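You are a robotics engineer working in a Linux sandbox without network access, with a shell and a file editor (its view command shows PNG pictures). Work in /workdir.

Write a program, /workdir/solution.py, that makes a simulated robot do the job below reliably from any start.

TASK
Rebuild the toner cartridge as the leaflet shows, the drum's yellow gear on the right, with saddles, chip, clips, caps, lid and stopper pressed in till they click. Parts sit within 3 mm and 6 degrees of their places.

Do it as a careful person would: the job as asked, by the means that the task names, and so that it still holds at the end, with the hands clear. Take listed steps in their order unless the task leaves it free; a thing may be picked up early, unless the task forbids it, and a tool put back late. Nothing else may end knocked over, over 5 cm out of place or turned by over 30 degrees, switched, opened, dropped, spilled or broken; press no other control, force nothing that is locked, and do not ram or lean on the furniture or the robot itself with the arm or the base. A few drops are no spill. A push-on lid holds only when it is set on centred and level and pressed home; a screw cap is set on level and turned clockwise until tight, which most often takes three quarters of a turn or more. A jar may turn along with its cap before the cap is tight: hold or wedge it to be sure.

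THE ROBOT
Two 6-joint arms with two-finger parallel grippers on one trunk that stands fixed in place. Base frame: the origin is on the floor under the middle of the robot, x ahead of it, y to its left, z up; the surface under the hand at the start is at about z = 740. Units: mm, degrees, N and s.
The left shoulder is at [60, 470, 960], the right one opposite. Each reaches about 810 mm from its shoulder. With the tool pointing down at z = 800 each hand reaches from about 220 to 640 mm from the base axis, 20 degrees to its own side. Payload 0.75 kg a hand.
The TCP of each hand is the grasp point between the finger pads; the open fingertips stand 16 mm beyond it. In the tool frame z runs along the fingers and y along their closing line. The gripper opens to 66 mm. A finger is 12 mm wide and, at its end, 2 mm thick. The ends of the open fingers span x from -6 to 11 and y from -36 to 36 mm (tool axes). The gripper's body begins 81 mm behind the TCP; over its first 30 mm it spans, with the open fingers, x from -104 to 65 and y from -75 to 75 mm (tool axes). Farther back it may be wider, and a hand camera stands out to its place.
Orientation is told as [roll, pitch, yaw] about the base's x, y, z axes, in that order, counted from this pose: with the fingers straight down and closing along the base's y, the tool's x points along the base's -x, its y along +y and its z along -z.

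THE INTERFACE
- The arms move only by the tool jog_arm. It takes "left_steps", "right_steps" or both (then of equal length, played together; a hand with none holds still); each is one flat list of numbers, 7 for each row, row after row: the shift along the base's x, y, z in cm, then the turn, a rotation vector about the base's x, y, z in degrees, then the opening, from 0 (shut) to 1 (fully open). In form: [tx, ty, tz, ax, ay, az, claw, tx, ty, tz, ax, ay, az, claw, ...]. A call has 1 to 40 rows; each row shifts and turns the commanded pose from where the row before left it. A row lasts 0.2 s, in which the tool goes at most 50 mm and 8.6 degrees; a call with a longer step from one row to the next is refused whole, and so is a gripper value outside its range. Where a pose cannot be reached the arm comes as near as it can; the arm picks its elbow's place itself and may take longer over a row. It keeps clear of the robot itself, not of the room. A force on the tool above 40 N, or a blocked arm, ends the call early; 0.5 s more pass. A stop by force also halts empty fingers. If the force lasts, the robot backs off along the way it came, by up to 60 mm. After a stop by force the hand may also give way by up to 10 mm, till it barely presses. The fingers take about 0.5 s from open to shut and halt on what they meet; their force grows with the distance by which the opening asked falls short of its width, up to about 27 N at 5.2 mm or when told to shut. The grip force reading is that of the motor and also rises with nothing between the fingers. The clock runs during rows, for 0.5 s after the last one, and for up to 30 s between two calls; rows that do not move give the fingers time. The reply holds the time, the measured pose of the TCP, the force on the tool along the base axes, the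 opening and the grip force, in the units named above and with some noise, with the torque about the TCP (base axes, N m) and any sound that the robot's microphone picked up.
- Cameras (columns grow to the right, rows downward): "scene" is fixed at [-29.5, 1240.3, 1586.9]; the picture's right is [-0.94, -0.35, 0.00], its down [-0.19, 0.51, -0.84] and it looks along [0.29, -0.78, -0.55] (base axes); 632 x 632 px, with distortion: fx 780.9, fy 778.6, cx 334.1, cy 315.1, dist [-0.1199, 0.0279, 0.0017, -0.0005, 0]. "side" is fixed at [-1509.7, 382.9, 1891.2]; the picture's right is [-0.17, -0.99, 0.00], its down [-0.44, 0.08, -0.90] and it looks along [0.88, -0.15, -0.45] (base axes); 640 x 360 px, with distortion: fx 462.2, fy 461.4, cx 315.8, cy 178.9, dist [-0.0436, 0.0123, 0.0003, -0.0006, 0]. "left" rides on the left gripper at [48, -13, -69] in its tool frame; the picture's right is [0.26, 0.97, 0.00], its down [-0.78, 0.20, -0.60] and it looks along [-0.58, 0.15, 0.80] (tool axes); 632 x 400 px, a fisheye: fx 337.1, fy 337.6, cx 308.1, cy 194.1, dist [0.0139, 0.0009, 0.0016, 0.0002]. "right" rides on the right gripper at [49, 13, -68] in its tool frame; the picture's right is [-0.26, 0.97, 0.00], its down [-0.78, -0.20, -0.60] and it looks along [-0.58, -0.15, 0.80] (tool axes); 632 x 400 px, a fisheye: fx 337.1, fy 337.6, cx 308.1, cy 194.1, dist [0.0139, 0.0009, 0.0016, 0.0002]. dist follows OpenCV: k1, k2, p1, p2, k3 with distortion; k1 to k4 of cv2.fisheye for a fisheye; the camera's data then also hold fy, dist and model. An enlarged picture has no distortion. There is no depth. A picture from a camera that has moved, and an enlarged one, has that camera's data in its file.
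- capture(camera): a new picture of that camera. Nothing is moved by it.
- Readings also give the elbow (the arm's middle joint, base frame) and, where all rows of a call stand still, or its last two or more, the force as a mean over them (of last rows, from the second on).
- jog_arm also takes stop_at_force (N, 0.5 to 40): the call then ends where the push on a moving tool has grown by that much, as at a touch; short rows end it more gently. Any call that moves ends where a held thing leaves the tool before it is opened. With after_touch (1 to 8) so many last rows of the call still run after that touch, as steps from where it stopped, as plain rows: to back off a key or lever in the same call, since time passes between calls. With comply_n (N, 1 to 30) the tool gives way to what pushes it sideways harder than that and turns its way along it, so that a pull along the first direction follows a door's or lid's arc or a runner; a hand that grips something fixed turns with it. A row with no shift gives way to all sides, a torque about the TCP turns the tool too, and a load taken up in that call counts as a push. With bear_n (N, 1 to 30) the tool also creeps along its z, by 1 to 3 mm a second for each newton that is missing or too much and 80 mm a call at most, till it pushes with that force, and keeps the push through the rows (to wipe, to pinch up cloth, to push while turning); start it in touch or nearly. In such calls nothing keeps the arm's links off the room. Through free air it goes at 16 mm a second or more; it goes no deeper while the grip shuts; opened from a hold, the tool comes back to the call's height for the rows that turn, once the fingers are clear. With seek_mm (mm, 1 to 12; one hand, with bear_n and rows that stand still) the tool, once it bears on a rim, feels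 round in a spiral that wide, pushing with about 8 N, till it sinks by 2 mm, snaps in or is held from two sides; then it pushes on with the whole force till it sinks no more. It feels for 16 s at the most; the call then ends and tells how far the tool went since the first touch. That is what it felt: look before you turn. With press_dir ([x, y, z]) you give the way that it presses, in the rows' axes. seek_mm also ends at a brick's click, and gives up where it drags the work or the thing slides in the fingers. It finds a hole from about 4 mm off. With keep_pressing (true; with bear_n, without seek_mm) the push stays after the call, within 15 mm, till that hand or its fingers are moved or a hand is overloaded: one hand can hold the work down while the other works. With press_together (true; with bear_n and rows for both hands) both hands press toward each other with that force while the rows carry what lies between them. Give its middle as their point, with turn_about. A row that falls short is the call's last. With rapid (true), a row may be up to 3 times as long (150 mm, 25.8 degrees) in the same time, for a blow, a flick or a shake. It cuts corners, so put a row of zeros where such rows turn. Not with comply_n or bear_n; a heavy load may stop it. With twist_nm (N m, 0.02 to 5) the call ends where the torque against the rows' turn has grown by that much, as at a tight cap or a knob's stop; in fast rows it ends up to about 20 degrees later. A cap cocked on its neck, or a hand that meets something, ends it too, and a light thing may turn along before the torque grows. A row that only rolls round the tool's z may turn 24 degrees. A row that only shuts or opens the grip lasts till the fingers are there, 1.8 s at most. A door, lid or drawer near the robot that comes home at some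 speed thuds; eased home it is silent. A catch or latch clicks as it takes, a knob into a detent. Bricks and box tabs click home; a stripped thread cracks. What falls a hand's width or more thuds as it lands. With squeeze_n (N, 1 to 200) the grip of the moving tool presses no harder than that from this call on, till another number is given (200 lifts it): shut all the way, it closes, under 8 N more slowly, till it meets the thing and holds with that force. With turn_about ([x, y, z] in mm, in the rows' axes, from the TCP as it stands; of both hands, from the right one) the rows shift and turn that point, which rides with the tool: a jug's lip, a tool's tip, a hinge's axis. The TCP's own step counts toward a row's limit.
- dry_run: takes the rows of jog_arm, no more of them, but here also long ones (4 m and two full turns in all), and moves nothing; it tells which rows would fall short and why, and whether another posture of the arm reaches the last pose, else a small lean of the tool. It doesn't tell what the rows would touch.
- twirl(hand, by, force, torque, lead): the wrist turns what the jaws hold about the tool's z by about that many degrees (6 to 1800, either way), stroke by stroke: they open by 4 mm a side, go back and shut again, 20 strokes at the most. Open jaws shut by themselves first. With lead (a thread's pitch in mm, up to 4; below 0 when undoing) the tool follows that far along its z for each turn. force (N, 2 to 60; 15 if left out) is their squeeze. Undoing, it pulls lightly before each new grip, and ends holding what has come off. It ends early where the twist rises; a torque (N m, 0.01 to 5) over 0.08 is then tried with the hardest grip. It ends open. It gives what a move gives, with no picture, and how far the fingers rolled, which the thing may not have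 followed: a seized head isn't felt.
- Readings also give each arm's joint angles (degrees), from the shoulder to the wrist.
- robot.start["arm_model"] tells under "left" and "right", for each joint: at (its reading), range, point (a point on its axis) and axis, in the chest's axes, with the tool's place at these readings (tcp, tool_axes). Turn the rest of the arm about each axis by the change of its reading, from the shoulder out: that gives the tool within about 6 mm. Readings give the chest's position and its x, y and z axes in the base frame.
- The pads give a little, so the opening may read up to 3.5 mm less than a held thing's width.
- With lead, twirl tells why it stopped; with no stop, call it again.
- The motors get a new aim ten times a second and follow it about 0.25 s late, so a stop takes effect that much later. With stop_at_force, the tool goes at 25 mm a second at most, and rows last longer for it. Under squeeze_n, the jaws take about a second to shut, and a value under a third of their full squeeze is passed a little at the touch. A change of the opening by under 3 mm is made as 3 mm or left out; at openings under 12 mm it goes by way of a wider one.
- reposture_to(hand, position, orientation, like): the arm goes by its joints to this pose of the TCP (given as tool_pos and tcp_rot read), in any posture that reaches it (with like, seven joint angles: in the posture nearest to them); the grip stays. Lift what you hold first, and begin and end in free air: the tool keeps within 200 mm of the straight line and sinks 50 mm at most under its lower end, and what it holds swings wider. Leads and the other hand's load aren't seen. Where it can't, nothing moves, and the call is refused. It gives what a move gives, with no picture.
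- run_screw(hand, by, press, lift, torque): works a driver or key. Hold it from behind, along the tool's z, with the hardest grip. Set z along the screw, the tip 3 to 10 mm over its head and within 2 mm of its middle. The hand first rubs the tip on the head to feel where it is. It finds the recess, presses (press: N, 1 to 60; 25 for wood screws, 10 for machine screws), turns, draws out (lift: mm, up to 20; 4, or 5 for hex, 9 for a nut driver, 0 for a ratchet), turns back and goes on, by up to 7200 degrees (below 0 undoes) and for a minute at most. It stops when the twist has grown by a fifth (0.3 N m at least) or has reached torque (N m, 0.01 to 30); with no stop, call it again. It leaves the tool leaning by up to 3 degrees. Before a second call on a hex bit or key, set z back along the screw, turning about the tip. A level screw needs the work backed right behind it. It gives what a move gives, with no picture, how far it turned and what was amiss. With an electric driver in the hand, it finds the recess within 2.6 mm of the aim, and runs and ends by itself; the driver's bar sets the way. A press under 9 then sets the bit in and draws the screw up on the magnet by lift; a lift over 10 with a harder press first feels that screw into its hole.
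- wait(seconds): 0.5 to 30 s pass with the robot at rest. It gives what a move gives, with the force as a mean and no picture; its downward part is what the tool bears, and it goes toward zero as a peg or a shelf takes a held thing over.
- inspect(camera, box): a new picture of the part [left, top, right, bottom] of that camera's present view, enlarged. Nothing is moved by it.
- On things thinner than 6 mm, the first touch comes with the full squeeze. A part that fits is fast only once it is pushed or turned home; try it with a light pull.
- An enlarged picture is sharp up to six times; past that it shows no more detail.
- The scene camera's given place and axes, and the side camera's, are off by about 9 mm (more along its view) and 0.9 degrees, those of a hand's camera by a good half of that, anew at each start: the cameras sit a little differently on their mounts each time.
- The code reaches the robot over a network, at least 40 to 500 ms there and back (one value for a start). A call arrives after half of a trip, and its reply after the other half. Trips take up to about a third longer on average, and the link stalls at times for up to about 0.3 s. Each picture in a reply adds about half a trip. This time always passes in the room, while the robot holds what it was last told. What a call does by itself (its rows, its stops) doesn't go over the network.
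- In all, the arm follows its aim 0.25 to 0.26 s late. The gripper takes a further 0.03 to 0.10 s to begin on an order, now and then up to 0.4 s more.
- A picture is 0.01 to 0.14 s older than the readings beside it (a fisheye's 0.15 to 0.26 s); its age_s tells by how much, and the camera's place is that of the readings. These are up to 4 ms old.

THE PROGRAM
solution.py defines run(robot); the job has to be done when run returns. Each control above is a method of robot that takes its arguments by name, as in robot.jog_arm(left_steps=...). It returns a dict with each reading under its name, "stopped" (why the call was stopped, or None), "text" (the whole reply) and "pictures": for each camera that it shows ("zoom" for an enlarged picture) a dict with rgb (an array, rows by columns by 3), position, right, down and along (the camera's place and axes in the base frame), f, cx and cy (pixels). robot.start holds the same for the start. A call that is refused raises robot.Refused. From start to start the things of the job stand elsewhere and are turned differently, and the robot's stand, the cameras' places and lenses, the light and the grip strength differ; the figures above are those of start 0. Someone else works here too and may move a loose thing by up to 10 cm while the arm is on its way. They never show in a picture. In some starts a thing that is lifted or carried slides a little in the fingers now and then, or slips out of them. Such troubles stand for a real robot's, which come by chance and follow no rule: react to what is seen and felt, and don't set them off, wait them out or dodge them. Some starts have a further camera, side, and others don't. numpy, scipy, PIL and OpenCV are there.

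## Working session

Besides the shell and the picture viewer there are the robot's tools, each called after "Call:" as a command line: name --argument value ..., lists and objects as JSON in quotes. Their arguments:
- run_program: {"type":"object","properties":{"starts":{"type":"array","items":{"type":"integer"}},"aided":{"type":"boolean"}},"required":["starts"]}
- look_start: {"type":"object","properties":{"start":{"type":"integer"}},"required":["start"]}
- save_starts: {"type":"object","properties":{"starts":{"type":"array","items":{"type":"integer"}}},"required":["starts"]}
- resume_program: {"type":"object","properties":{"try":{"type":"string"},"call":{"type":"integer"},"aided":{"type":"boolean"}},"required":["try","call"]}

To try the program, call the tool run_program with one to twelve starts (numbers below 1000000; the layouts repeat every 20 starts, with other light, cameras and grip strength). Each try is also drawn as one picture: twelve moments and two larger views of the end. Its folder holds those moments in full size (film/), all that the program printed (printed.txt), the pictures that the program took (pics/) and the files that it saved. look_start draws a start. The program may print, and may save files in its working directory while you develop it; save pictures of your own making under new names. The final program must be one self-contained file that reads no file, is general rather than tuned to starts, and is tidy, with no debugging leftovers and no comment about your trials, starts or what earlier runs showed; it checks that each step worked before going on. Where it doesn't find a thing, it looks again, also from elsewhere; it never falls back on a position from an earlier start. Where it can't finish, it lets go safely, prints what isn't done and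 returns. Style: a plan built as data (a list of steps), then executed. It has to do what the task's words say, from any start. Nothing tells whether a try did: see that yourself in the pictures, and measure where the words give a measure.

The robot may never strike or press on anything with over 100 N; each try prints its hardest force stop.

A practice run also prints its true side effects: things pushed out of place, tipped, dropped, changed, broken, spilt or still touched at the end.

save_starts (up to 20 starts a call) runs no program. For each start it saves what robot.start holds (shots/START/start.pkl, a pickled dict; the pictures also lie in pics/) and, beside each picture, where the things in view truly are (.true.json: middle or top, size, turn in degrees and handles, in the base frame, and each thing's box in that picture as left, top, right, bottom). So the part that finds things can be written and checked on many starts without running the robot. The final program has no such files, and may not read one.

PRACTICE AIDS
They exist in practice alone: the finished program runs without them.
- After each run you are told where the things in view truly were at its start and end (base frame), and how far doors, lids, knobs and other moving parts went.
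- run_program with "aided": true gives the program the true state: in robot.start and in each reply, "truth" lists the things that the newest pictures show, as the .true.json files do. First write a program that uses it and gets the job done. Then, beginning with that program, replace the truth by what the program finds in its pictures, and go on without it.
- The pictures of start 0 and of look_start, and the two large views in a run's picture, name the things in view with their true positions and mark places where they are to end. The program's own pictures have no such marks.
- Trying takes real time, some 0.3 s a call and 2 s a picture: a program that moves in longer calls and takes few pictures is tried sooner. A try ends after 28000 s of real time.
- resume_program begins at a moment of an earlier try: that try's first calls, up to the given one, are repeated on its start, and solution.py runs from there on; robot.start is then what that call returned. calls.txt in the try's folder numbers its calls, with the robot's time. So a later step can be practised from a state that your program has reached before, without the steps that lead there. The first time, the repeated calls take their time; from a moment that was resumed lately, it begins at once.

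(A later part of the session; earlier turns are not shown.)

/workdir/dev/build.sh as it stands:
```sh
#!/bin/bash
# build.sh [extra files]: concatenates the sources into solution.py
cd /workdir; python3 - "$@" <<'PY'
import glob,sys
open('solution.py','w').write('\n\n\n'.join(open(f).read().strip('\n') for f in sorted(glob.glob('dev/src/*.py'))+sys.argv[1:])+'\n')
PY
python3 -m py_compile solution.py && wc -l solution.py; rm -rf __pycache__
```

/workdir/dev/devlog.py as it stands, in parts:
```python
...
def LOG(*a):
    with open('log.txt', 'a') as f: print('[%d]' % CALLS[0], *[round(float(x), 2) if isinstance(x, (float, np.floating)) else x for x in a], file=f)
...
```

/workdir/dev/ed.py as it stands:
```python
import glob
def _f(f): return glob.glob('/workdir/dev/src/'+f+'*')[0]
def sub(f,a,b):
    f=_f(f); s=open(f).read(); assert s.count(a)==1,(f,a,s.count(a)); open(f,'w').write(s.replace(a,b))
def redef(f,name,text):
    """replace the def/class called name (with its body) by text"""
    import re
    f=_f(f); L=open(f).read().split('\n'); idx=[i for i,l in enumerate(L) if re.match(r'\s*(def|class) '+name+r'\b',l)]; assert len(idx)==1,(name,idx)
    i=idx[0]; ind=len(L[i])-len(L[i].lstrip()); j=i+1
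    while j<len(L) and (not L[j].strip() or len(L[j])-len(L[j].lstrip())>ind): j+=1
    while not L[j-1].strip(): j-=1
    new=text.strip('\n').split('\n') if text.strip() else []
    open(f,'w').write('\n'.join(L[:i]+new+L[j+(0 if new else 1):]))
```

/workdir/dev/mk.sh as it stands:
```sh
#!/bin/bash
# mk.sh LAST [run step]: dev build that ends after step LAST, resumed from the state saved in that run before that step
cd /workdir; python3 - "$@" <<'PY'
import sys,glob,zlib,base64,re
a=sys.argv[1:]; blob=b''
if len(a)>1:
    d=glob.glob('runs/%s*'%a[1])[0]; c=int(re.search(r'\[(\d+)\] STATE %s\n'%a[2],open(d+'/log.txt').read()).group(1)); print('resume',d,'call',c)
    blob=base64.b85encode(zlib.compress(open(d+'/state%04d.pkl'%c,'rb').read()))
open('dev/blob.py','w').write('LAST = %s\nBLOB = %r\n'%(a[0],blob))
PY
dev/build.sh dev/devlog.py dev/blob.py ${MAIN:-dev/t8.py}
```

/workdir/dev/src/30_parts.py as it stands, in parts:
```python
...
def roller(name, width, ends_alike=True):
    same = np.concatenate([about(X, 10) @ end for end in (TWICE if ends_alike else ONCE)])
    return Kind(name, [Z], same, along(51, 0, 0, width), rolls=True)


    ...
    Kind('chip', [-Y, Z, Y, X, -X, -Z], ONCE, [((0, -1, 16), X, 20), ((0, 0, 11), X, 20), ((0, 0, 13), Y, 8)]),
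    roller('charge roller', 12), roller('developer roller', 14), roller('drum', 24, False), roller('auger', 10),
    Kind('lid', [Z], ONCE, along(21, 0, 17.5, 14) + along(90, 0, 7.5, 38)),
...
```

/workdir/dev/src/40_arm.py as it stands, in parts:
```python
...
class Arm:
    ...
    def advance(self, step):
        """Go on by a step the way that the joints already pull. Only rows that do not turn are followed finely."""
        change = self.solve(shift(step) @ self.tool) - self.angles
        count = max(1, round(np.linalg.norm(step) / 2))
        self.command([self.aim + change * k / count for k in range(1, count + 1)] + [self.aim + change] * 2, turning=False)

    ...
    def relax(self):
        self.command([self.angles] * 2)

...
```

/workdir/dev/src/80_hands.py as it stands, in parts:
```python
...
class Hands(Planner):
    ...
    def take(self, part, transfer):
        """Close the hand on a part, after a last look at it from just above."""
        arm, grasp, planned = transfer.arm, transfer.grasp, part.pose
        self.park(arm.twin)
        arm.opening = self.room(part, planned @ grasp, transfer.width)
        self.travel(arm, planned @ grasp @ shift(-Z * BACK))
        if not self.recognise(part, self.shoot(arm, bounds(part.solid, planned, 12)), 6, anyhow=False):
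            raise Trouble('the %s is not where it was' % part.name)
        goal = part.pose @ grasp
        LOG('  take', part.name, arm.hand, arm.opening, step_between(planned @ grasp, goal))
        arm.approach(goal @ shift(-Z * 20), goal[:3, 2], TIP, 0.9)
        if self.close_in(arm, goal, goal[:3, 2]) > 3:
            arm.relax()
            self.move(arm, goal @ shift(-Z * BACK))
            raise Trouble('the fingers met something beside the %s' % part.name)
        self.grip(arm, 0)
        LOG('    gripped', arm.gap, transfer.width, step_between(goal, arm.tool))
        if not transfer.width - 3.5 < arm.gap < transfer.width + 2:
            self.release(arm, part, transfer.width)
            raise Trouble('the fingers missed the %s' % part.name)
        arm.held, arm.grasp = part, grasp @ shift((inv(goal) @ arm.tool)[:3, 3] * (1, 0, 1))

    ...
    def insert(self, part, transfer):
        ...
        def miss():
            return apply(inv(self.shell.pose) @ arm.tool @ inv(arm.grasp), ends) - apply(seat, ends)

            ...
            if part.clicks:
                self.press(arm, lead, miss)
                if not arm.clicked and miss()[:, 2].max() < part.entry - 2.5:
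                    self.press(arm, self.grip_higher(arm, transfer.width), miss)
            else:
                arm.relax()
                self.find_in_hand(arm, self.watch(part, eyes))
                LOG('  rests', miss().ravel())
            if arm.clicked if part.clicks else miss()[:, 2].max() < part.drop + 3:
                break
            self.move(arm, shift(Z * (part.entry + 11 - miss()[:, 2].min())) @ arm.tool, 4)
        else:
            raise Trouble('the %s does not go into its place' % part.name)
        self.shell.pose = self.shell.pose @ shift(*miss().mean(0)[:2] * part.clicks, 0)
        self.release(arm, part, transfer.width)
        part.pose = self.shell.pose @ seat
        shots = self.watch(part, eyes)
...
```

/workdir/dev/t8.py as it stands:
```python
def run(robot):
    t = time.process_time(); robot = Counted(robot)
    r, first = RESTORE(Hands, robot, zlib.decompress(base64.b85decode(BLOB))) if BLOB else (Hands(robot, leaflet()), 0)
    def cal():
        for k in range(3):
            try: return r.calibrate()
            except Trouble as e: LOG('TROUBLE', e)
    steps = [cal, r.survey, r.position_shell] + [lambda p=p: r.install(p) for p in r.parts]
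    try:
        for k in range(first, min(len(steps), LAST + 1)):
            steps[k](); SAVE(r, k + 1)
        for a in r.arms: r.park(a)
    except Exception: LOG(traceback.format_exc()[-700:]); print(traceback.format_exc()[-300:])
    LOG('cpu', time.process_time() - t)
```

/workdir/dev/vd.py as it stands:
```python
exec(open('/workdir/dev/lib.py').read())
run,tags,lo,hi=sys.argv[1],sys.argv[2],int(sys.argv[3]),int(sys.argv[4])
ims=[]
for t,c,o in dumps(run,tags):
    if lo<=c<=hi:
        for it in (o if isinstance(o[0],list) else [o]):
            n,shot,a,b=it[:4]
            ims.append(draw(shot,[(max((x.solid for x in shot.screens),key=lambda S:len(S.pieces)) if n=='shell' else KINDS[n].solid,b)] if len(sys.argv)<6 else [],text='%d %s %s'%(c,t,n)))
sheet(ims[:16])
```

```bash
cd /workdir; cat runs/031*/log.txt | cut -c1-200 | head -150
```

```text
[243] workplace [402.4   1.2 740. ] [402.4   1.2 740. ]
[243] plan white saddle 5.56 R(304,121,up0)45°w14=2.9 R(374,109,up2)45°w14=2.7
[248]   recognise white saddle 0.82 0.56 [303.64 113.26 746.07] [ 1.  0. -0.] -82 [0.82 0.82]
[248]   take white saddle right 21 [ 0.13 -0.61  0.05  0.   -0.01  0.22]
[250]     approach [3.2, 0.4] [0.07 0.33 0.27]
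[251]     close in -0.77 [-1.34  0.82 -0.39] []
[252]     gripped 13.3 14 [-1.38  1.36 -0.14 -0.28  0.19 -0.38]
[254]     in hand white saddle 0.92 [ 1.05 -0.16  0.43 -0.92 -0.34  2.27] 13.3
[257]     shell 0.7 [0.7  0.69 0.7 ] [ 0.11  0.69  0.97  0.16 -0.02 -0.03]
[257]     in hand white saddle 0.71 [ 0.05  0.01  0.07 -0.14 -1.1  -0.  ] 13.3
[259]     observer True
[261]     shell 0.68 [0.68 0.68 0.67] [-0.03 -0.14 -0.13  0.04  0.05  0.14]
[261]     shell 0.67 [0.67 0.67 0.68] [-0.12 -0.46 -0.43 -0.11  0.02 -0.08]
[261]     in hand white saddle 0.84 [ 0.53  0.09 -1.24  0.23  1.06 -0.38] 13.3
[266]     approach [0.6, 1.0, 1.4, 1.2, 0.7] [-0.25 -0.64 -2.02]
[267]   down (0, 0) [-0.04 -0.19  3.53 -0.04 -0.19  3.53] []
[268]     press 4 [-0.87 -0.73  1.3 ] [-0.1  1.4  3.2] 13.3 []
[269]     press 7 [-1.03 -0.78  1.23] [0.6 1.6 6. ] 13.3 []
[270]     press 10 [-0.92 -0.77  1.03] [-4.2 -3.7 11.1] 13.3 []
[271]     press 13 [-0.9  -0.73  0.91] [-3.4 -3.7 12.3] 13.3 []
[272]     press 16 [-0.71 -0.48 -0.18] [ 0.6  1.4 15.8] 13.3 ['heard: snap']
[273]     eased [-0.89 -0.88  0.81 -0.89 -0.88  0.81] []
[278]     shell 0.66 [0.66 0.64 0.66] [-0.13  1.27  0.42  0.13 -0.02  0.3 ]
[278]     shell 0.62 [0.62 0.62 0.35] [-0.57  0.8  -0.3  -0.11  0.02  0.19]
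[278]   seated 0.89 [-0.1  -0.01  0.03  0.    0.93  0.47]
[280] find shell 0.65 [-0.91 -0.64  0.66 -0.5   0.1  -0.06]
[280] STATE 5
[280] workplace [400.56   3.28 740.  ] [400.56   3.28 740.  ]
[280] plan blue saddle 3.72 L(275,41,up0)45°w14=1.7 L(373,-104,up2)45°w14=2.0
[285]   recognise blue saddle 0.94 0.99 [282.13  44.81 746.28] [1. 0. 0.] -159 [0.94 0.94]
[285]   take blue saddle left 26 [-0.15  0.09  0.28  0.01 -0.01 -0.85]
[287]     approach [2.5, 0.6] [ 0.28 -0.29  0.79]
[288]     close in -0.34 [ 0.21 -0.47 -0.5 ] []
[289]     gripped 13.0 14 [-0.65 -0.84 -0.79  0.01  0.18 -0.08]
[291]     in hand blue saddle 0.93 [-0.24  0.25 -0.68 -0.11 -0.33 -0.04] 13.0
[295]     shell 0.65 [0.65 0.65 0.65] [ 0.57  0.36  0.42 -0.07 -0.04  0.11]
[295]     in hand blue saddle 0.88 [ 0.14 -0.19 -0.11 -0.1   0.06  0.33] 13.0
[297]     observer True
[299]     shell 0.74 [0.74 0.73 0.74] [-0.14  0.09  0.18 -0.02 -0.01 -0.05]
[299]     shell 0.7 [0.7  0.69 0.7 ] [-0.81 -0.15 -0.17  0.04  0.06  0.11]
[299]     in hand blue saddle 0.93 [-0.03  0.02 -0.02  0.06 -1.3  -0.07] 13.0
[301]     approach [2.0, 0.6] [-0.64  0.05  0.29]
[302]   down (0, 0) [-0.34 -0.49  3.63 -0.34 -0.49  3.63] []
[303]     press 4 [-1.19 -0.89  1.17] [-5.3  5.6  6.3] 13.0 []
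[304]     press 7 [-0.41 -0.22  1.09] [-0.7  1.3  9.4] 13.0 []
[305]     press 10 [-0.28 -0.06  0.94] [-1.6  0.8 12.9] 13.0 []
[306]     press 13 [-0.31 -0.24 -0.01] [-2.7  1.5 15.1] 13.0 ['heard: snap']
[307]     eased [-0.42 -0.41  0.27 -0.42 -0.41  0.27] []
[312]     shell 0.71 [0.71 0.72 0.71] [-0.57 -0.86  0.09  0.01 -0.02 -0.42]
[312]     shell 0.68 [0.68 0.7  0.68] [-1.11 -0.7  -0.14  0.01  0.07 -0.23]
[312]   seated 0.93 [-0.06  0.03 -0.01  0.05 -0.04  0.56]
[315] find shell 0.65 [-0.43 -0.09  0.25  0.02  0.3   0.  ]
[315] STATE 6
[315] workplace [399.58   3.2  740.  ] [399.58   3.2  740.  ]
[315] plan charge roller 0.04 L(309,273,up2)0°w12=0.0 L(371,3,up2)0°w12=0.0
[318]   recognise charge roller 0.94 0.94 [309.48 272.97 761.84] [-0.  0.  1.] -71 [0.94 0.94]
[318]   take charge roller left 24 [ 0.47 -0.91 -0.06 -0.   -0.   -0.11]
[320]     approach [1.2, 0.4] [-0.35  0.14 -1.14]
[321]     close in 0.48 [-0.01  0.22  0.48] []
[322]     gripped 10.8 12 [ 0.15  0.32  0.28 -0.03  0.12  0.42]
[324]     in hand charge roller 1.0 [-0.01  0.24  0.06  0.03  0.03  0.26] 10.8
[328]     shell 0.78 [0.78 0.77 0.58] [ 0.79 -0.02  1.07 -0.05 -0.01 -0.12]
[328]     in hand charge roller 1.0 [-0.   -0.02 -0.04 -0.01  0.2  -0.24] 10.8
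[331]     observer True
[333]     shell 0.85 [0.85 0.83 0.78] [ 0.01  0.12  0.27 -0.02  0.01 -0.04]
[333]     shell 0.78 [0.78 0.78 0.79] [ 0.08  0.49 -0.06  0.04 -0.01  0.18]
[333]     in hand charge roller 0.92 [ 0.73 -0.13 -0.57  0.   -0.69  0.07] 10.8
[336]     approach [3.2, 2.8, 0.6] [ 0.31 -0.37 -0.75]
[337]   down (0, 0) [0.53 0.52 1.05 0.53 0.16 1.05] []
[340]     shell 0.72 [0.72 0.53 0.69] [-0.28  0.19 -0.42  0.04  0.    0.21]
[340]     shell 0.83 [0.83 0.83 0.83] [-0.16  0.63 -0.09  0.05 -0.01  0.13]
[340]     in hand charge roller 0.9 [ 0.23 -0.1  -0.5   0.12  0.1  -0.04] 10.8
[340]   rests [-0.    0.12  2.14 -0.    0.46  2.77]
[345]     shell 0.78 [0.78 0.49 0.75] [ 0.04 -0.21  0.13 -0.04 -0.02 -0.22]
[345]     shell 0.78 [0.78 0.78 0.79] [ 0.42  0.4   0.05  0.04  0.01 -0.03]
[345]   seated 0.93 [ 0.19  0.21 -0.19  0.25  0.07 -0.13]
[347] find shell 0.69 [ 2.04 -1.27  0.8  -0.31 -0.2   0.21]
[347] STATE 7
[347] workplace [402.16   2.   740.  ] [402.16   2.   740.  ]
[347] plan developer roller 0.07 L(407,307,up2)7°w14=0.0 L(406,1,up2)8°w14=0.0
[352]   recognise developer roller 0.94 0.89 [408.02 306.75 762.89] [ 0. -0.  1.] -72 [0.95 0.94]
[352]   take developer roller left 26 [ 0.59 -0.3  -0.11 -0.01 -0.   -0.09]
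[353]     approach [0.5] [-0.22 -0.39 -1.07]
[354]     close in 0.23 [ 1.02 -1.67 -0.02] []
[355]     gripped 13.0 14 [ 0.79 -1.16 -0.31  0.03  0.04 -0.02]
[357]     in hand developer roller 1.0 [-0.06  0.23  0.15  0.04 -0.87 -0.08] 13.0
[361]     shell 0.83 [0.42 0.38 0.83] [-2.22  1.56  0.96 -0.06  0.04 -0.16]
[361]     in hand developer roller 0.94 [ 0.3  -0.06 -0.93 -0.03  1.63 -0.34] 13.0
[364]     observer True
[366]     shell 0.79 [0.79 0.79 0.79] [ 0.16 -0.3  -0.17 -0.01 -0.03  0.01]
[366]     shell 0.77 [0.77 0.77 0.72] [-0.02  0.4  -0.39  0.12  0.06  0.09]
[366]     in hand developer roller 0.75 [ 0.42  0.08  0.27 -0.09 -0.89  0.28] 13.0
[368]     approach [0.9, 0.7] [-0.22  0.45 -0.14]
[369]   down (0, 0) [0.8  0.08 1.95 0.81 0.61 0.85] []
[372]     shell 0.76 [0.76 0.73 0.76] [ 0.98 -0.89  0.05  0.   -0.04 -0.04]
[372]     shell 0.74 [0.74 0.74 0.74] [ 1.38 -0.74 -0.16  0.17  0.02  0.06]
[372]     in hand developer roller 0.79 [-0.4  -0.22  0.28 -0.12  0.15 -0.01] 13.0
[372]   rests [0.87 0.4  4.28 0.88 0.69 1.58]
[375]     shell 0.84 [0.84 0.84 0.84] [ 0.23 -0.26 -0.14 -0.03 -0.   -0.07]
[375]     shell 0.79 [0.79 0.79 0.79] [ 0.24 -0.11 -0.17  0.09  0.05  0.04]
[375]     in hand developer roller 0.79 [ 0.64  0.13 -0.05  0.04 -0.45 -0.33] 13.0
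[378]     approach [1.2, 1.3, 0.2] [0.06 0.17 0.6 ]
[379]   down (0, 0) [ 1.03  0.79  1.54  1.03 -0.03  1.04] []
[382]     shell 0.78 [0.78 0.78 0.75] [ 0.2   0.03 -0.03 -0.04 -0.02 -0.1 ]
[382]     shell 0.75 [0.75 0.75 0.75] [ 0.39  0.39 -0.08  0.17  0.04 -0.02]
[382]     in hand developer roller 0.79 [-0.58 -0.14 -0.04 -0.13  0.23  0.33] 13.0
[382]   rests [0.8  0.23 3.34 0.8  0.61 2.4 ]
[385]     shell 0.84 [0.84 0.84 0.83] [-0.09 -0.11 -0.03  0.   -0.03 -0.01]
[385]     shell 0.76 [0.76 0.76 0.39] [ 0.38  0.25 -0.16  0.12  0.04  0.11]
[385]     in hand developer roller 0.84 [ 0.58  0.21  0.04  0.03 -0.36 -0.4 ] 13.0
[388]     approach [2.3, 4.2, 0.7] [-0.13 -0.38  0.25]
[389]   down (1, 0) [2.09 2.1  2.65 2.1  0.43 1.5 ] []
[392]     shell 0.83 [0.79 0.8  0.83] [ 1.6  -1.24  0.08 -0.03 -0.01  0.04]
[392]     shell 0.72 [0.39 0.72 0.72] [ 2.05 -1.06  0.12  0.2   0.01 -0.03]
[392]     in hand developer roller 0.79 [-0.71 -0.17 -0.08 -0.12  0.72  0.42] 13.0
[392]   rests [0.85 0.32 4.93 0.9  0.78 0.23]
[395]     shell 0.84 [0.84 0.33 0.84] [ 0.27 -0.24 -0.14  0.01  0.   -0.08]
[395]     shell 0.76 [0.76 0.76 0.44] [ 0.64  0.    0.11  0.14  0.01 -0.05]
[395]     in hand developer roller 0.84 [ 0.67  0.12  0.08  0.04 -0.57 -0.3 ] 13.0
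[397]     approach [1.3, 0.7] [-0.28  0.55 -1.51]
[398]   down (-1, 0) [0.48 1.39 3.78 0.48 0.64 2.46] []
[401]     shell 0.76 [0.76 0.73 0.56] [ 1.11  0.03  0.28 -0.02 -0.01  0.06]
[401]     shell 0.74 [0.74 0.74 0.74] [1.52 0.23 0.12 0.18 0.01 0.1 ]
[401]     in hand developer roller 0.78 [-0.45 -0.14 -0.03 -0.09 -0.49  0.15] 13.0
[401]   rests [0.79 0.45 3.03 0.79 0.53 3.19]
[404]     shell 0.8 [0.8  0.79 0.8 ] [ 0.17 -0.29 -0.25 -0.   -0.   -0.04]
[404]     shell 0.78 [0.78 0.78 0.78] [ 0.61 -0.03 -0.11  0.14  0.03  0.  ]
[404]     in hand developer roller 0.81 [ 0.48  0.11 -0.08  0.04 -0.35 -0.35] 13.0
[405]     approach [0.7] [0.17 0.64 2.52]
[406]   down (0, 1) [-0.28  2.36  2.91 -0.27  0.52  1.9 ] []
[409]     shell 0.71 [0.42 0.71 0.71] [ 2.65 -0.49  0.15 -0.02  0.01  0.1 ]
[409]     shell 0.73 [0.37 0.73 0.37] [ 2.84 -0.01  0.06  0.18  0.02  0.17]
[409]     in hand developer roller 0.76 [-0.53 -0.16  0.02 -0.11  0.43  0.44] 13.0
[409]   rests [0.67 0.44 6.36 0.7  0.57 2.18]
[412]     shell 0.81 [0.81 0.81 0.81] [ 0.66 -0.37 -0.01  0.02  0.    0.3 ]
[412]     shell 0.78 [0.78 0.78 0.77] [ 0.82 -0.    0.08  0.14  0.03  0.33]
[412]     in hand developer roller 0.73 [ 0.44  0.23  0.18  0.09 -0.48 -0.34] 13.0
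[414]     approach [0.9, 0.7] [ 0.15 -0.16  0.13]
[415]   down (0, -1) [ 0.24 -0.22  0.93  0.24 -0.9   1.13] []
[418]     shell 0.72 [0.72 0.69 0.72] [-0.27  0.21  0.09 -0.   -0.   -0.13]
[418]     shell 0.73 [0.73 0.65 0.73] [-0.1   0.57 -0.11  0.22  0.05 -0.05]
[418]     in hand developer roller 0.8 [-0.46 -0.21 -0.18 -0.11 -0.17  0.3 ] 13.0
[418]   rests [0.39 0.38 0.44 0.39 0.36 0.1 ]
[423]     shell 0.7 [0.47 0.7  0.43] [ 1.85 -0.34  0.02  0.02  0.   -0.04]
[423]     shell 0.73 [0.73 0.74 0.73] [ 1.78  0.23 -0.2   0.19  0.07 -0.01]
[423]   seated 0.81 [-0.19  0.17  0.29 -0.42 -0.03  0.01]
[425] find shell 0.68 [ 0.78 -0.81  0.91 -0.23  0.08  0.14]
[425] STATE 8
[425] workplace [410.24  -1.49 740.  ] [410.24  -1.49 740.  ]
[425] plan drum 0.16 L(456,323,up2)7°w24=0.1 L(393,-1,up2)8°w24=0.1
```

```bash
cd /workdir; cat runs/031*/log.txt | cut -c1-200 | tail -n +151 | grep -v 'File\|~~'; export OMP_NUM_THREADS=1 OPENBLAS_NUM_THREADS=1; python3 dev/vd.py 031 'hand|seated|recognise' 418 480
```

```text
[429]   recognise drum 0.78 0.86 [456.55 324.36 767.55] [-0.  0.  1.] -71 [0.78 0.78]
[429]   take drum left 36 [-0.08  0.54 -0.16 -0.    0.   -0.01]
[430]     approach [0.8] [ 0.79  0.29 -0.31]
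[431]     close in -0.92 [ 0.63  0.63 -0.98] []
[432]     gripped 22.7 24 [ 0.39 -0.19 -1.27 -0.04 -0.15 -0.16]
[434]     in hand drum 0.96 [-0.08  0.36  0.66  0.05 -0.56  0.09] 22.7
[437]     shell 0.82 [0.82 0.32 0.72] [-0.62  1.11  0.78 -0.05 -0.02 -0.12]
[437]     in hand drum 0.94 [ 0.12 -0.28 -1.94 -0.1   1.17 -0.23] 22.7
[440]     observer True
[442]     shell 0.82 [0.82 0.36 0.42] [-0.23 -0.07  0.13 -0.07 -0.02 -0.03]
[442]     shell 0.72 [0.72 0.72 0.7 ] [-0.38  0.33 -0.22  0.03  0.    0.06]
[442]     in hand drum 0.84 [ 1.16  0.08  0.36 -0.38 -0.47 -0.06] 22.7
[443]     approach [0.5] [-0.51  0.02 -1.75]
[444]   down (0, 0) [ 1.05 -0.01  8.4   1.05  0.78  9.33] []
[447]     shell 0.8 [0.8  0.77 0.48] [ 0.35 -0.29  0.11  0.01 -0.02  0.06]
[447]     shell 0.72 [0.72 0.72 0.72] [-0.11  0.37 -0.19  0.08  0.01 -0.01]
[447]     in hand drum 0.74 [-0.64  0.08  0.23 -0.51 -0.33 -0.03] 22.7
[447]   rests [ 0.33 -0.04  8.92  0.32  0.41  8.36]
[450]     shell 0.82 [0.82 0.82 0.39] [-0.2   0.14 -0.01 -0.05 -0.01 -0.01]
[450]     shell 0.72 [0.72 0.72 0.4 ] [-0.4   0.5  -0.14  0.06  0.01 -0.07]
[450]     in hand drum 0.86 [ 0.56 -0.06 -0.21 -0.2   0.31 -0.08] 22.7
[452]     approach [1.0, 0.6] [-0.39 -0.06  0.59]
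[453]   down (0, 0) [0.67 0.1  4.9  0.66 0.44 5.9 ] []
[456]     shell 0.77 [0.77 0.43 0.68] [-0.41  1.09  0.14  0.19  0.03 -0.01]
[456]     shell 0.71 [0.71 0.71 0.71] [ 0.04  0.24 -0.04  0.07  0.01 -0.06]
[456]     in hand drum 0.85 [-0.49  0.09  0.41 -0.44 -0.11 -0.1 ] 22.7
[456]   rests [0.9  0.08 4.02 0.89 0.63 4.94]
[461]     shell 0.77 [0.46 0.77 0.45] [ 1.81 -1.24 -0.21 -0.08  0.01 -0.16]
[461]     shell 0.7 [0.7  0.7  0.33] [ 1.67 -0.63 -0.13  0.03 -0.02 -0.11]
[461]   seated 0.88 [ 1.07 -0.28  0.15  1.31 -0.05  0.15]
[463] find shell 0.65 [ 0.7   0.22  0.63  0.22 -0.1   0.04]
[463] STATE 9
[463] workplace [411.65  -0.53 740.  ] [411.65  -0.53 740.  ]
[463] plan auger 0.33 L(358,289,up2)15°w10=0.1 L(450,0,up2)15°w10=0.2
[468]   recognise auger 0.83 0.9 [358.57 289.95 762.62] [-0. -0.  1.] 109 [0.83 0.71]
[468]   take auger left 22 [-0.07 -0.02  0.04 -0.   -0.    0.1 ]
[470]     approach [1.1, 0.2] [-0.17  0.23 -0.34]
[471]     close in -0.26 [ 0.16 -0.06 -0.29] []
[472]     gripped 12.6 10 [-0.2   0.07 -0.94  0.38  0.13  0.1 ]
[475] Traceback (most recent call last):
    steps[k](); SAVE(r, k + 1)
    steps = [cal, r.survey, r.position_shell] + [lambda p=p: r.install(p) for p in r.parts]
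    self.carry(part)
    self.take(part, transfer)
    raise Trouble('the fingers missed the %s' % part.name)
<run_path>.Trouble: the fingers missed the auger

[475] cpu 30.79
```

View /workdir/dev/m.png

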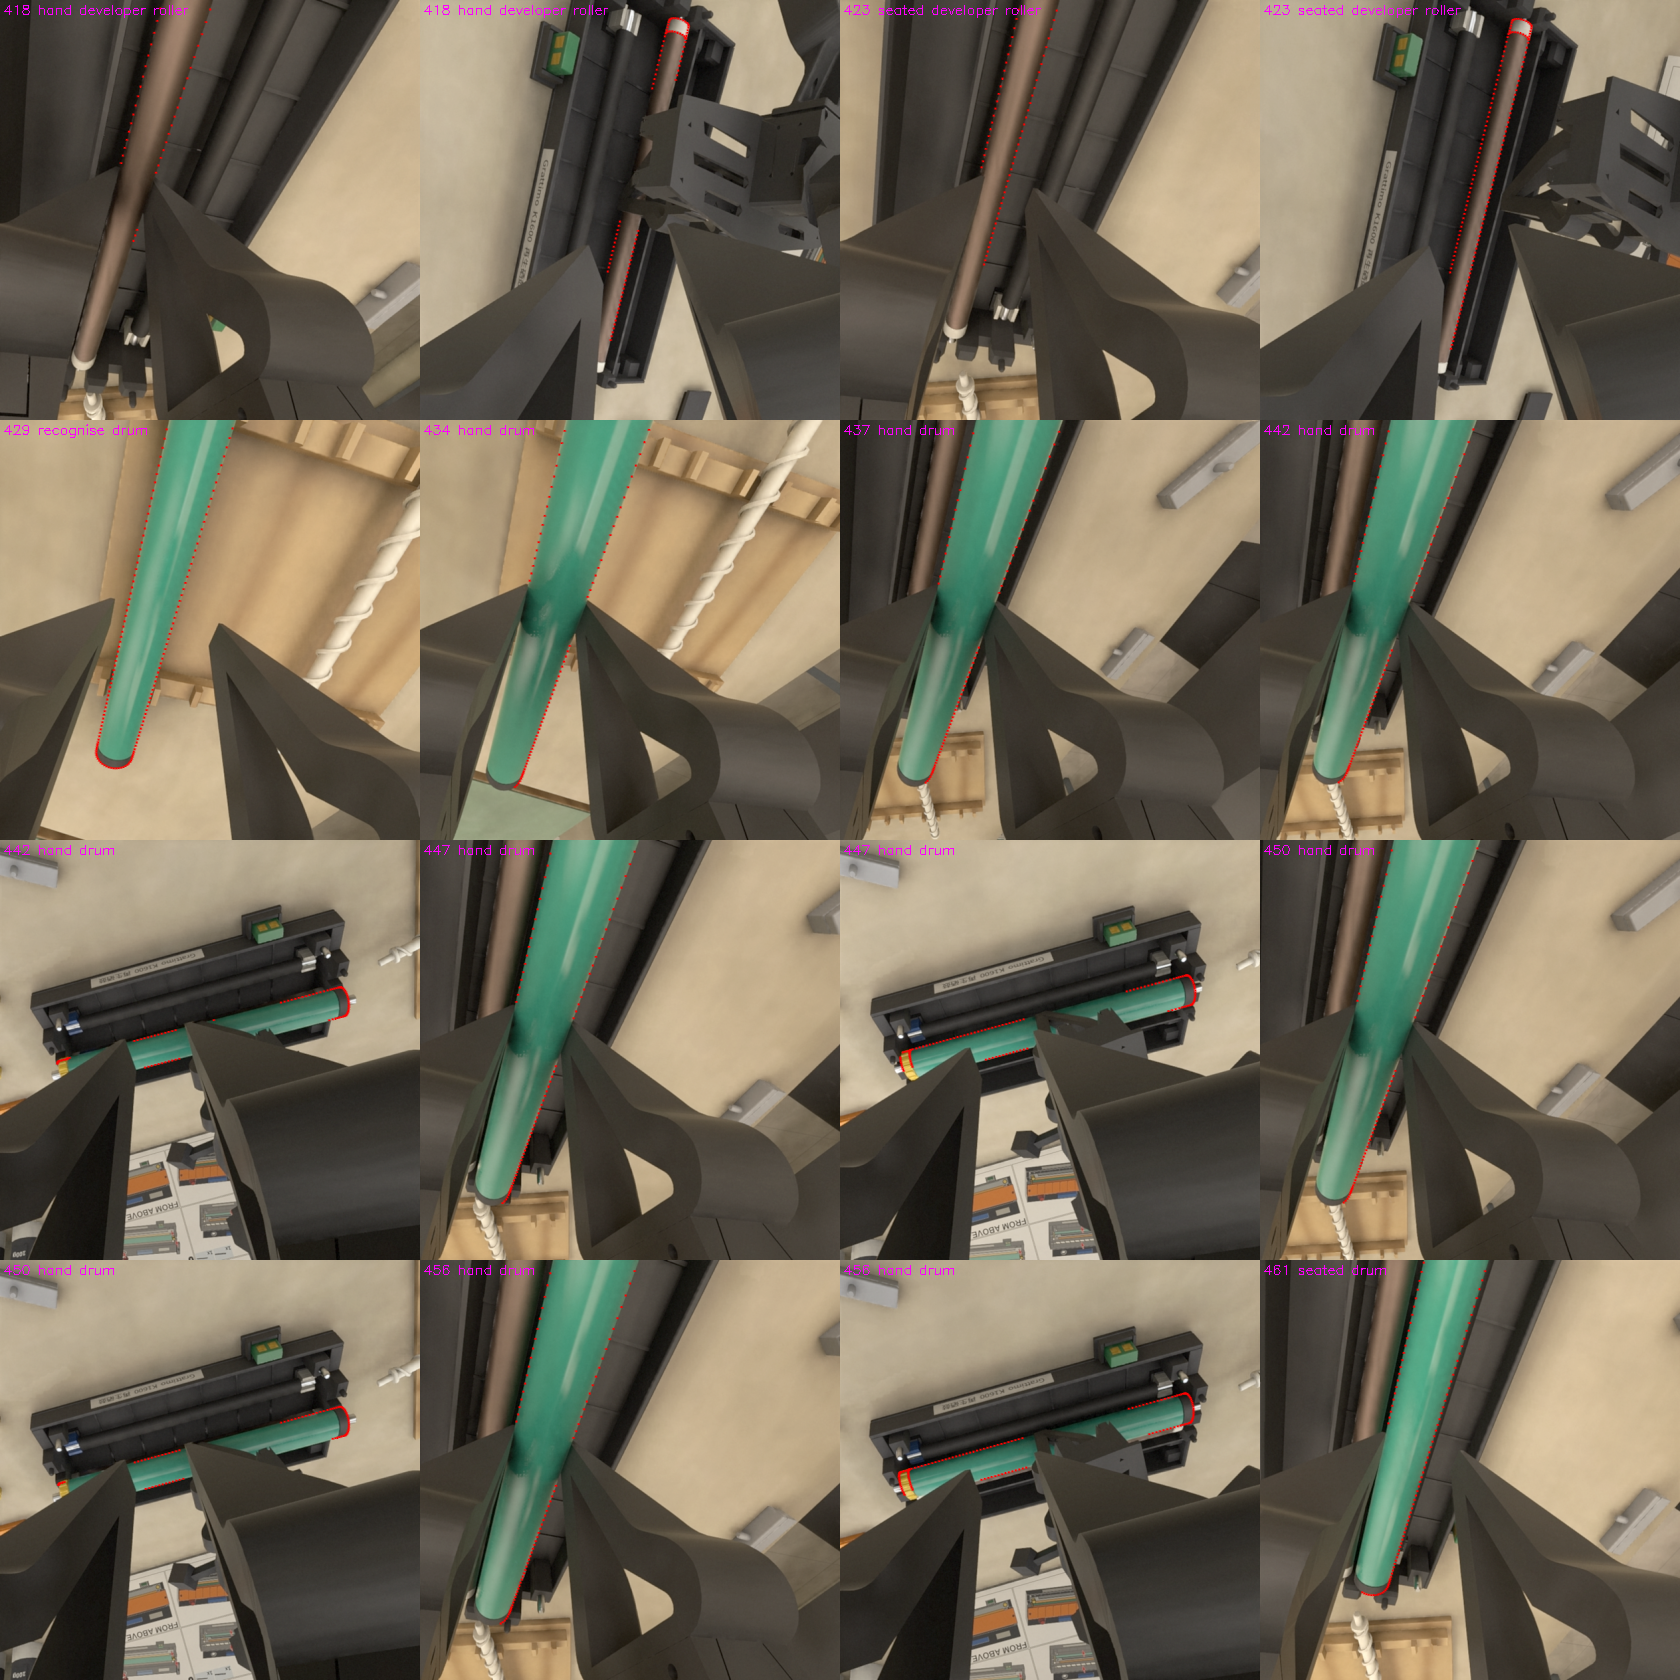

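```bash
cd /workdir; python3 - <<'EOF'
exec(open('/workdir/dev/ed.py').read())
sub('30',"roller('auger', 10)","roller('auger', 14)")
sub('80','''            else:
                arm.relax()
''','''            else:
                if miss()[:, 2].mean() > part.drop + 1:
                    arm.advance(-Z * min(miss()[:, 2].mean() - part.drop, 4))
                    LOG('  more', miss().ravel())
                arm.relax()
''')
sub('80','miss()[:, 2].max() < part.drop + 3:','miss()[:, 2].max() < (part.entry + part.drop) / 2:')
EOF
cat > dev/show.sh <<'EOF'
#!/bin/bash
# show.sh RUN [grep -v pattern]
cd /workdir; cat runs/$1*/log.txt | grep -v 'File\|~~' | grep -v "${2:-@@@}" | sed 's/  */ /g; s/\[ /[/g' | cut -c1-190
EOF
chmod +x dev/show.sh; dev/mk.sh 17 031_start16 9
```

```text
resume runs/031_start16 call 463
1647 solution.py
```

Call:
resume_program --try "031_start16" --call 463

```text
start 16: the program ran to its end; ended at 2166 s after 156 calls; force stops 0; side effects: none; picture: runs/032_start16/film.png
truly, at the start (base frame, mm): cartridge shell middle [452.0, 20.0, 763.0], turned -91.0 degrees; charge roller middle [311.0, 276.0, 762.0], turned -71.0 degrees; toner auger middle [360.0, 292.0, 763.0], turned -71.0 degrees; developer roller middle [409.0, 309.0, 763.0], turned -71.0 degrees; imaging drum middle [459.0, 326.0, 768.0], turned -71.0 degrees; drum wiper middle [341.0, -397.0, 746.0], turned 29.0 degrees; drum cover middle [503.0, -320.0, 745.0], turned -90.0 degrees; white roller saddle middle [307.0, 114.0, 746.0], turned 85.0 degrees; wiper clip middle [423.0, -208.0, 746.0], turned 97.0 degrees; bearing cap middle [318.0, -42.0, 746.0], turned 168.0 degrees; blue roller saddle middle [332.0, 46.0, 746.0], turned -117.0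 degrees; wiper clip middle [345.0, -162.0, 746.0], turned 109.0 degrees; bearing cap middle [258.0, -93.0, 750.0], turned -28.0 degrees; counter chip middle [262.0, -16.0, 744.0], turned 178.0 degrees; hopper lid middle [574.0, -284.0, 750.0], turned 87.0 degrees; hopper stopper middle [335.0, -242.0, 750.0], turned -112.0 degrees
truly, at the end (base frame, mm): cartridge shell middle [403.0, -1.0, 763.0], turned -91.0 degrees; charge roller middle [385.0, -1.0, 756.0], turned 89.0 degrees; toner auger middle [452.0, -3.0, 756.0], turned 89.0 degrees; developer roller middle [417.0, -1.0, 767.0], turned 89.0 degrees; imaging drum middle [396.0, -2.0, 772.0], turned -91.0 degrees; drum wiper middle [369.0, -1.0, 776.0], turned -90.0 degrees; drum cover middle [503.0, -320.0, 745.0], turned -90.0 degrees; white roller saddle middle [386.0, 107.0, 751.0], turned -90.0 degrees; wiper clip middle [423.0, -208.0, 746.0], turned 97.0 degrees; bearing cap middle [225.0, 47.0, 746.0], turned -6.0 degrees; blue roller saddle middle [384.0, -109.0, 751.0], turned 90.0 degrees; wiper clip middle [345.0, -162.0, 746.0], turned 109.0 degrees; bearing cap middle [258.0, -93.0, 750.0], turned -28.0 degrees; counter chip middle [345.0, 69.0, 755.0], turned 90.0 degrees; hopper lid middle [452.0, -2.0, 777.0], turned -90.0 degrees; hopper stopper middle [451.0, -87.0, 781.0], turned 150.0 degrees
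nstall
    self.carry(part)
    ~~~~~~~~~~^^^^^^
  File "solution.py", line 1521, in carry
    self.take(part, transfer)
    ~~~~~~~~~^^^^^^^^^^^^^^^^
  File "solution.py", line 1356, in take
    raise Trouble('the %s is not where it was' % part.name)
<run_path>.Trouble: the cap is not where it was
```

```bash
cd /workdir; dev/show.sh 032
```

```text
[463] workplace [411.65 -0.53 740. ] [411.65 -0.53 740. ]
[463] plan auger 1.38 L(358,289,up2)0°w14=0.6 L(450,0,up2)0°w14=0.8
[468] recognise auger 0.68 0.87 [358.25 290.03 762.61] [-0. -0. 1.] 109 [0.68 0.68]
[468] take auger left 26 [-0.28 0.09 0.03 -0. -0. 0.16]
[469] approach [0.4] [0.07 -0.42 -1.37]
[470] close in 0.34 [0.39 -0.91 0.34] []
[471] gripped 12.6 14 [-0.96 0.32 0.16 0.05 0.29 0.02]
[473] in hand auger 0.72 [-0.01 0.55 -0.73 -0.09 -1.12 0.39] 12.6
[477] shell 0.69 [0.69 0.71 0.68] [-0.99 -0.4 0.59 -0.01 -0.04 -0.15]
[477] in hand auger 0.78 [0.15 -0.38 -0.9 -0.33 -1.08 0.27] 12.6
[480] observer True
[482] shell 0.64 [0.64 0.66 0.6 ] [0.2 -0.21 0.03 -0.04 -0.07 -0.1 ]
[482] shell 0.65 [0.65 0.65 0.34] [0.18 0.06 0.22 0.14 0.12 0.28]
[482] in hand auger 0.8 [0.88 0.02 0.61 -0.2 1.89 -0.48] 12.6
[487] approach [0.9, 2.8, 1.4, 2.2, 1.0] [-0.03 -0.82 0.37]
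[488] down (0, 0) [1.6 1.5 8.02 1.59 0.25 10.07] []
[489] more [1.59 1.49 4.82 1.58 0.28 6.86]
[492] shell 0.68 [0.68 0.71 0.67] [0.6 0.17 -0.07 -0.05 -0.04 -0.05]
[492] shell 0.66 [0.66 0.66 0.4 ] [0.87 -0.19 0.23 0.15 0.13 0.16]
[492] in hand auger 0.78 [-0.58 -0.06 -1.13 -0.1 1.38 -0.1 ] 12.6
[492] rests [0.47 0.65 2.88 0.37 -0. 9.94]
[497] shell 0.61 [0.61 0.61 0.61] [0.55 -0.45 -0.12 -0.01 -0.04 -0.02]
[497] shell 0.63 [0.63 0.63 0.39] [0.64 0.04 0.28 0.2 0.18 0.16]
[497] seated 0.73 [0.46 0.27 0.29 -0.8 0.02 -0.05]
[499] find shell 0.62 [0.27 -0.37 0.54 -0.31 0.25 0. ]
[499] STATE 10
[499] workplace [412.29 -1.79 740. ] [412.29 -1.79 740. ]
[499] plan lid 0.57 R(570,-286,up2)15°w14=0.2 R(450,-2,up2)15°w14=0.3
[504] recognise lid 0.68 0.86 [570.89 -286.77 750.02] [-0. 0. 1.] 87 [0.68 0.68]
[504] take lid right 26 [0.65 -0.53 -0.02 0. 0.01 0.15]
[506] approach [1.8, 0.5] [0.44 -0.28 -0.28]
[507] close in 0.09 [0.55 0.68 -0.1 ] []
[508] gripped 13.0 14 [0.91 0.34 -0.38 0.1 0.12 0.1 ]
[510] in hand lid 0.74 [-1.33 -0.09 1.51 1.51 0.48 -0.14] 13.0
[514] shell 0.92 [0.92] [0.05 1.02 0.24 0. -0. 0.23]
[514] in hand lid 0.76 [0.12 0.1 0.09 0.37 0.25 -0.03] 13.0
[517] observer True
[519] shell 0.81 [0.81] [-0.42 -0.73 0.34 -0. -0.01 0.16]
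[519] shell 0.72 [0.72 0.72 0.35] [-0.12 -1.4 0.88 -0.1 -0.06 -0.09]
[519] in hand lid 0.67 [0.14 -0.26 -1.08 -1.94 -0.07 0.5 ] 13.0
[521] approach [2.6, 0.6] [0.18 -0.18 2.02]
[522] down (0, 0) [-0.14 0.8 2.38 -0.14 0.6 1.87] []
[523] press 4 [0.35 -0.28 0.86 0.35 -0.23 1.22] [-2.6 -3. 5. ] 13.0 []
[524] press 7 [0.31 -0.22 0.98 0.31 -0.14 0.88] [-3. -2.4 8.4] 13.0 []
[525] press 10 [0.28 -0.25 1.1 0.28 -0.02 0.52] [4.7 5.4 12. ] 13.0 []
[526] press 13 [0.33 -0.41 0.78 0.33 -0.09 0.64] [-4.3 -3. 14.8] 13.0 []
[527] press 16 [0.33 -0.5 0.68 0.33 -0.06 0.52] [-1.1 -0.7 16.4] 13.0 []
[528] press 19 [0.18 -0.34 0.8 0.18 0.01 0.2 ] [7.9 8.2 19.5] 13.0 []
[529] press 22 [0.52 -0.43 0.09 0.52 -0.09 -0.06] [0. -0.2 21.8] 13.0 []
[530] press 25 [0.63 -0.63 -0.01 0.63 -0.16 -0.18] [-5.2 -3.6 22.6] 13.0 []
[531] press 28 [0.78 -1.13 -1.02 0.78 -0.53 -0.76] [8.1 8.1 25.6] 13.0 ['heard: snap']
[532] eased [1.52 -1.61 -0.83 1.52 -0.89 -0.14] []
[537] shell 0.88 [0.88] [0.06 -0.34 0.2 -0. -0. -0. ]
[537] shell 0.73 [0.73 0.73 0.72] [-0.26 -0.78 0.71 -0.08 -0.05 -0.29]
[537] seated 0.68 [0.08 0.12 -0.29 -0.53 -0.11 0.05]
[540] find shell 0.76 [0.62 0.25 0.33 0.39 0.26 -0.12]
[540] STATE 11
[540] workplace [411.34 -3.12 740. ] [411.34 -3.12 740. ]
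[540] plan wiper 0.15 R(339,-403,up2)8°w1=0.1 R(362,-2,up2)7°w1=0.1
[545] recognise wiper 0.69 0.48 [337.33 -399.29 745.26] [-0. -0. 1.] 29 [0.69 0.69]
[545] take wiper right 13.6 [0.02 -0.05 -0.25 -0.03 -0.03 -0.02]
[547] approach [1.3, 1.0] [-0.55 0.8 0.12]
[548] close in 0.22 [-0.29 0.16 0.24] []
[549] gripped 1.1 1.6 [-0.63 -0.07 -0.03 0.62 -0.07 -0.3 ]
[551] in hand wiper 0.81 [-0.42 -0.39 0.96 0.43 -1.46 0.07] 1.1
[555] shell 0.49 [0.49 0.47 0.24] [-0.83 -0.1 0.68 -0.03 0.01 0.03]
[555] in hand wiper 0.83 [-0.33 0.3 0.82 0.31 0.35 -0.21] 1.1
[559] observer True
[561] shell 0.45 [0.45 0.23 0.24] [-0.35 -0.11 0.36 0.04 0. 0.01]
[561] shell 0.7 [0.7 0.71 0.71] [-1.46 -0.89 -0.58 -0.05 0.03 -0.16]
[561] in hand wiper 0.75 [0.85 -0.12 -1.65 -0.23 0.9 0.5 ] 1.1
[562] approach [0.7] [0.59 -0.27 0.49]
[563] down (0, 0) [-0.99 0.47 1.14 -0.99 0.5 0.63] []
[566] shell 0.63 [0.63 0.42 0.22] [-0.01 0.2 0.24 -0.01 -0.04 -0.04]
[566] shell 0.69 [0.69 0.69 0.68] [-1. -0.45 -0.75 -0.06 -0.01 -0.07]
[566] in hand wiper 0.7 [-0.05 -0.07 -0.31 -0.15 -0.21 0.3 ] 1.1
[566] rests [0.09 0.51 0.37 0.08 -0.22 1.52]
[571] shell 0.85 [0.85 0.37 0.77] [-0.01 -0.5 0.31 0. -0.05 -0.03]
[571] shell 0.69 [0.69 0.69 0.7 ] [-1.22 -0.79 -1.19 -0.06 0.03 -0.09]
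[571] seated 0.78 [0.18 0.25 0.36 -0.76 0.07 0.21]
[573] find shell 0.73 [0.97 0.64 1.15 0.35 0.36 0.05]
[573] STATE 12
[573] workplace [411.11 -2.99 740. ] [411.11 -2.99 740. ]
[573] plan stopper 0.1 R(332,-244,up2)0°w16=0.1 R(449,-88,up2)0°w16=0.1
[578] recognise stopper 0.9 1.0 [332.4 -244.25 750.55] [-0. 0. 1.] 6 [0.9 0.89]
[578] take stopper right 28 [-0.24 0.01 0.12 0.01 0.02 4.81]
[580] approach [1.3, 0.8] [0.41 -0.68 0.27]
[581] close in 0.06 [1.03 -0.09 0.06] []
[582] gripped 14.4 16 [1.41 -1.03 -0.22 -0.05 0.06 0.06]
[584] in hand stopper 0.89 [-0.25 -0.04 0.2 0.22 -0.12 -0.21] 14.4
[587] shell 0.72 [0.72 0.72 0.69] [-1.3 -1.21 0.16 -0.01 0.02 0.09]
[587] in hand stopper 0.82 [0.59 0.02 -1.21 0.27 0.09 -0.03] 14.4
[590] observer True
[592] shell 0.71 [0.71 0.71 0.67] [0.02 -0.11 0.21 -0.01 0.02 0.14]
[592] shell 0.69 [0.69 0.69 0.7 ] [1.47 1.45 0.36 -0.04 0.05 -0.53]
[592] in hand stopper 0.72 [-0.53 -0.09 1.2 -0.28 -0.5 -0.02] 14.4
[598] approach [0.9, 1.0, 2.5, 1.1, 1.2, 0.3] [-0.21 0.27 -0.11]
[599] down (0, 0) [-0.49 0.12 2.78 -0.49 0.12 2.78] []
[600] press 4 [0.14 -0.38 1.09] [-2. -1.3 5.5] 14.4 []
[601] press 7 [0.21 -0.39 0.9 ] [-5.9 -5.2 10.9] 14.4 []
[602] press 10 [0.02 -0.33 0.79] [-1.7 -2.2 11.9] 14.4 []
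[603] press 13 [-0.09 -0.09 0.6 ] [3.6 4.6 16.8] 14.4 []
[604] press 16 [-0.33 0.13 0.6 ] [4.2 4.4 19.1] 14.4 []
[605] press 19 [-0.07 -0.09 0.49] [3.6 2.2 21.4] 14.4 []
[606] press 22 [-0.33 -0.08 -0.6 ] [0.4 -0.8 22.4] 14.4 ['heard: snap']
[607] eased [-0.03 -0.22 -0.11 -0.03 -0.22 -0.11] []
[612] shell 0.74 [0.74 0.74 0.74] [0.16 0.35 -0.04 0.08 0.04 -0.06]
[612] shell 0.7 [0.7 0.7 0.69] [1.7 1.67 0.1 -0.01 0.05 -0.74]
[612] seated 0.81 [0.25 0.13 0.03 -0.07 -0.14 0.16]
[614] find shell 0.64 [0.98 0.13 1.1 0.05 0.24 -0.26]
[614] STATE 13
[614] workplace [410.75 -3.81 740. ] [410.75 -3.81 740. ]
[614] plan cap 1.13 L(254,-94,up2)15°w12=0.6 L(403,123,up2)15°w12=0.6
[619] recognise cap 0.54 0.96 [255.39 -94.03 750.14] [-0. -0. 1.] 152 [0.54 0.47]
[619] Traceback (most recent call last):
 steps[k](); SAVE(r, k + 1)
 steps = [cal, r.survey, r.position_shell] + [lambda p=p: r.install(p) for p in r.parts]
 self.carry(part)
 self.take(part, transfer)
 raise Trouble('the %s is not where it was' % part.name)
<run_path>.Trouble: the cap is not where it was

[619] cpu 24.88
```

```bash
cd /workdir; export OMP_NUM_THREADS=1 OPENBLAS_NUM_THREADS=1; python3 dev/vd.py 032 'hand|seated|recognise' 510 620; cp dev/m.png dev/m1.png;  python3 dev/vd.py 032 'hand|seated|recognise' 580 620
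```

```text
(no output)
```

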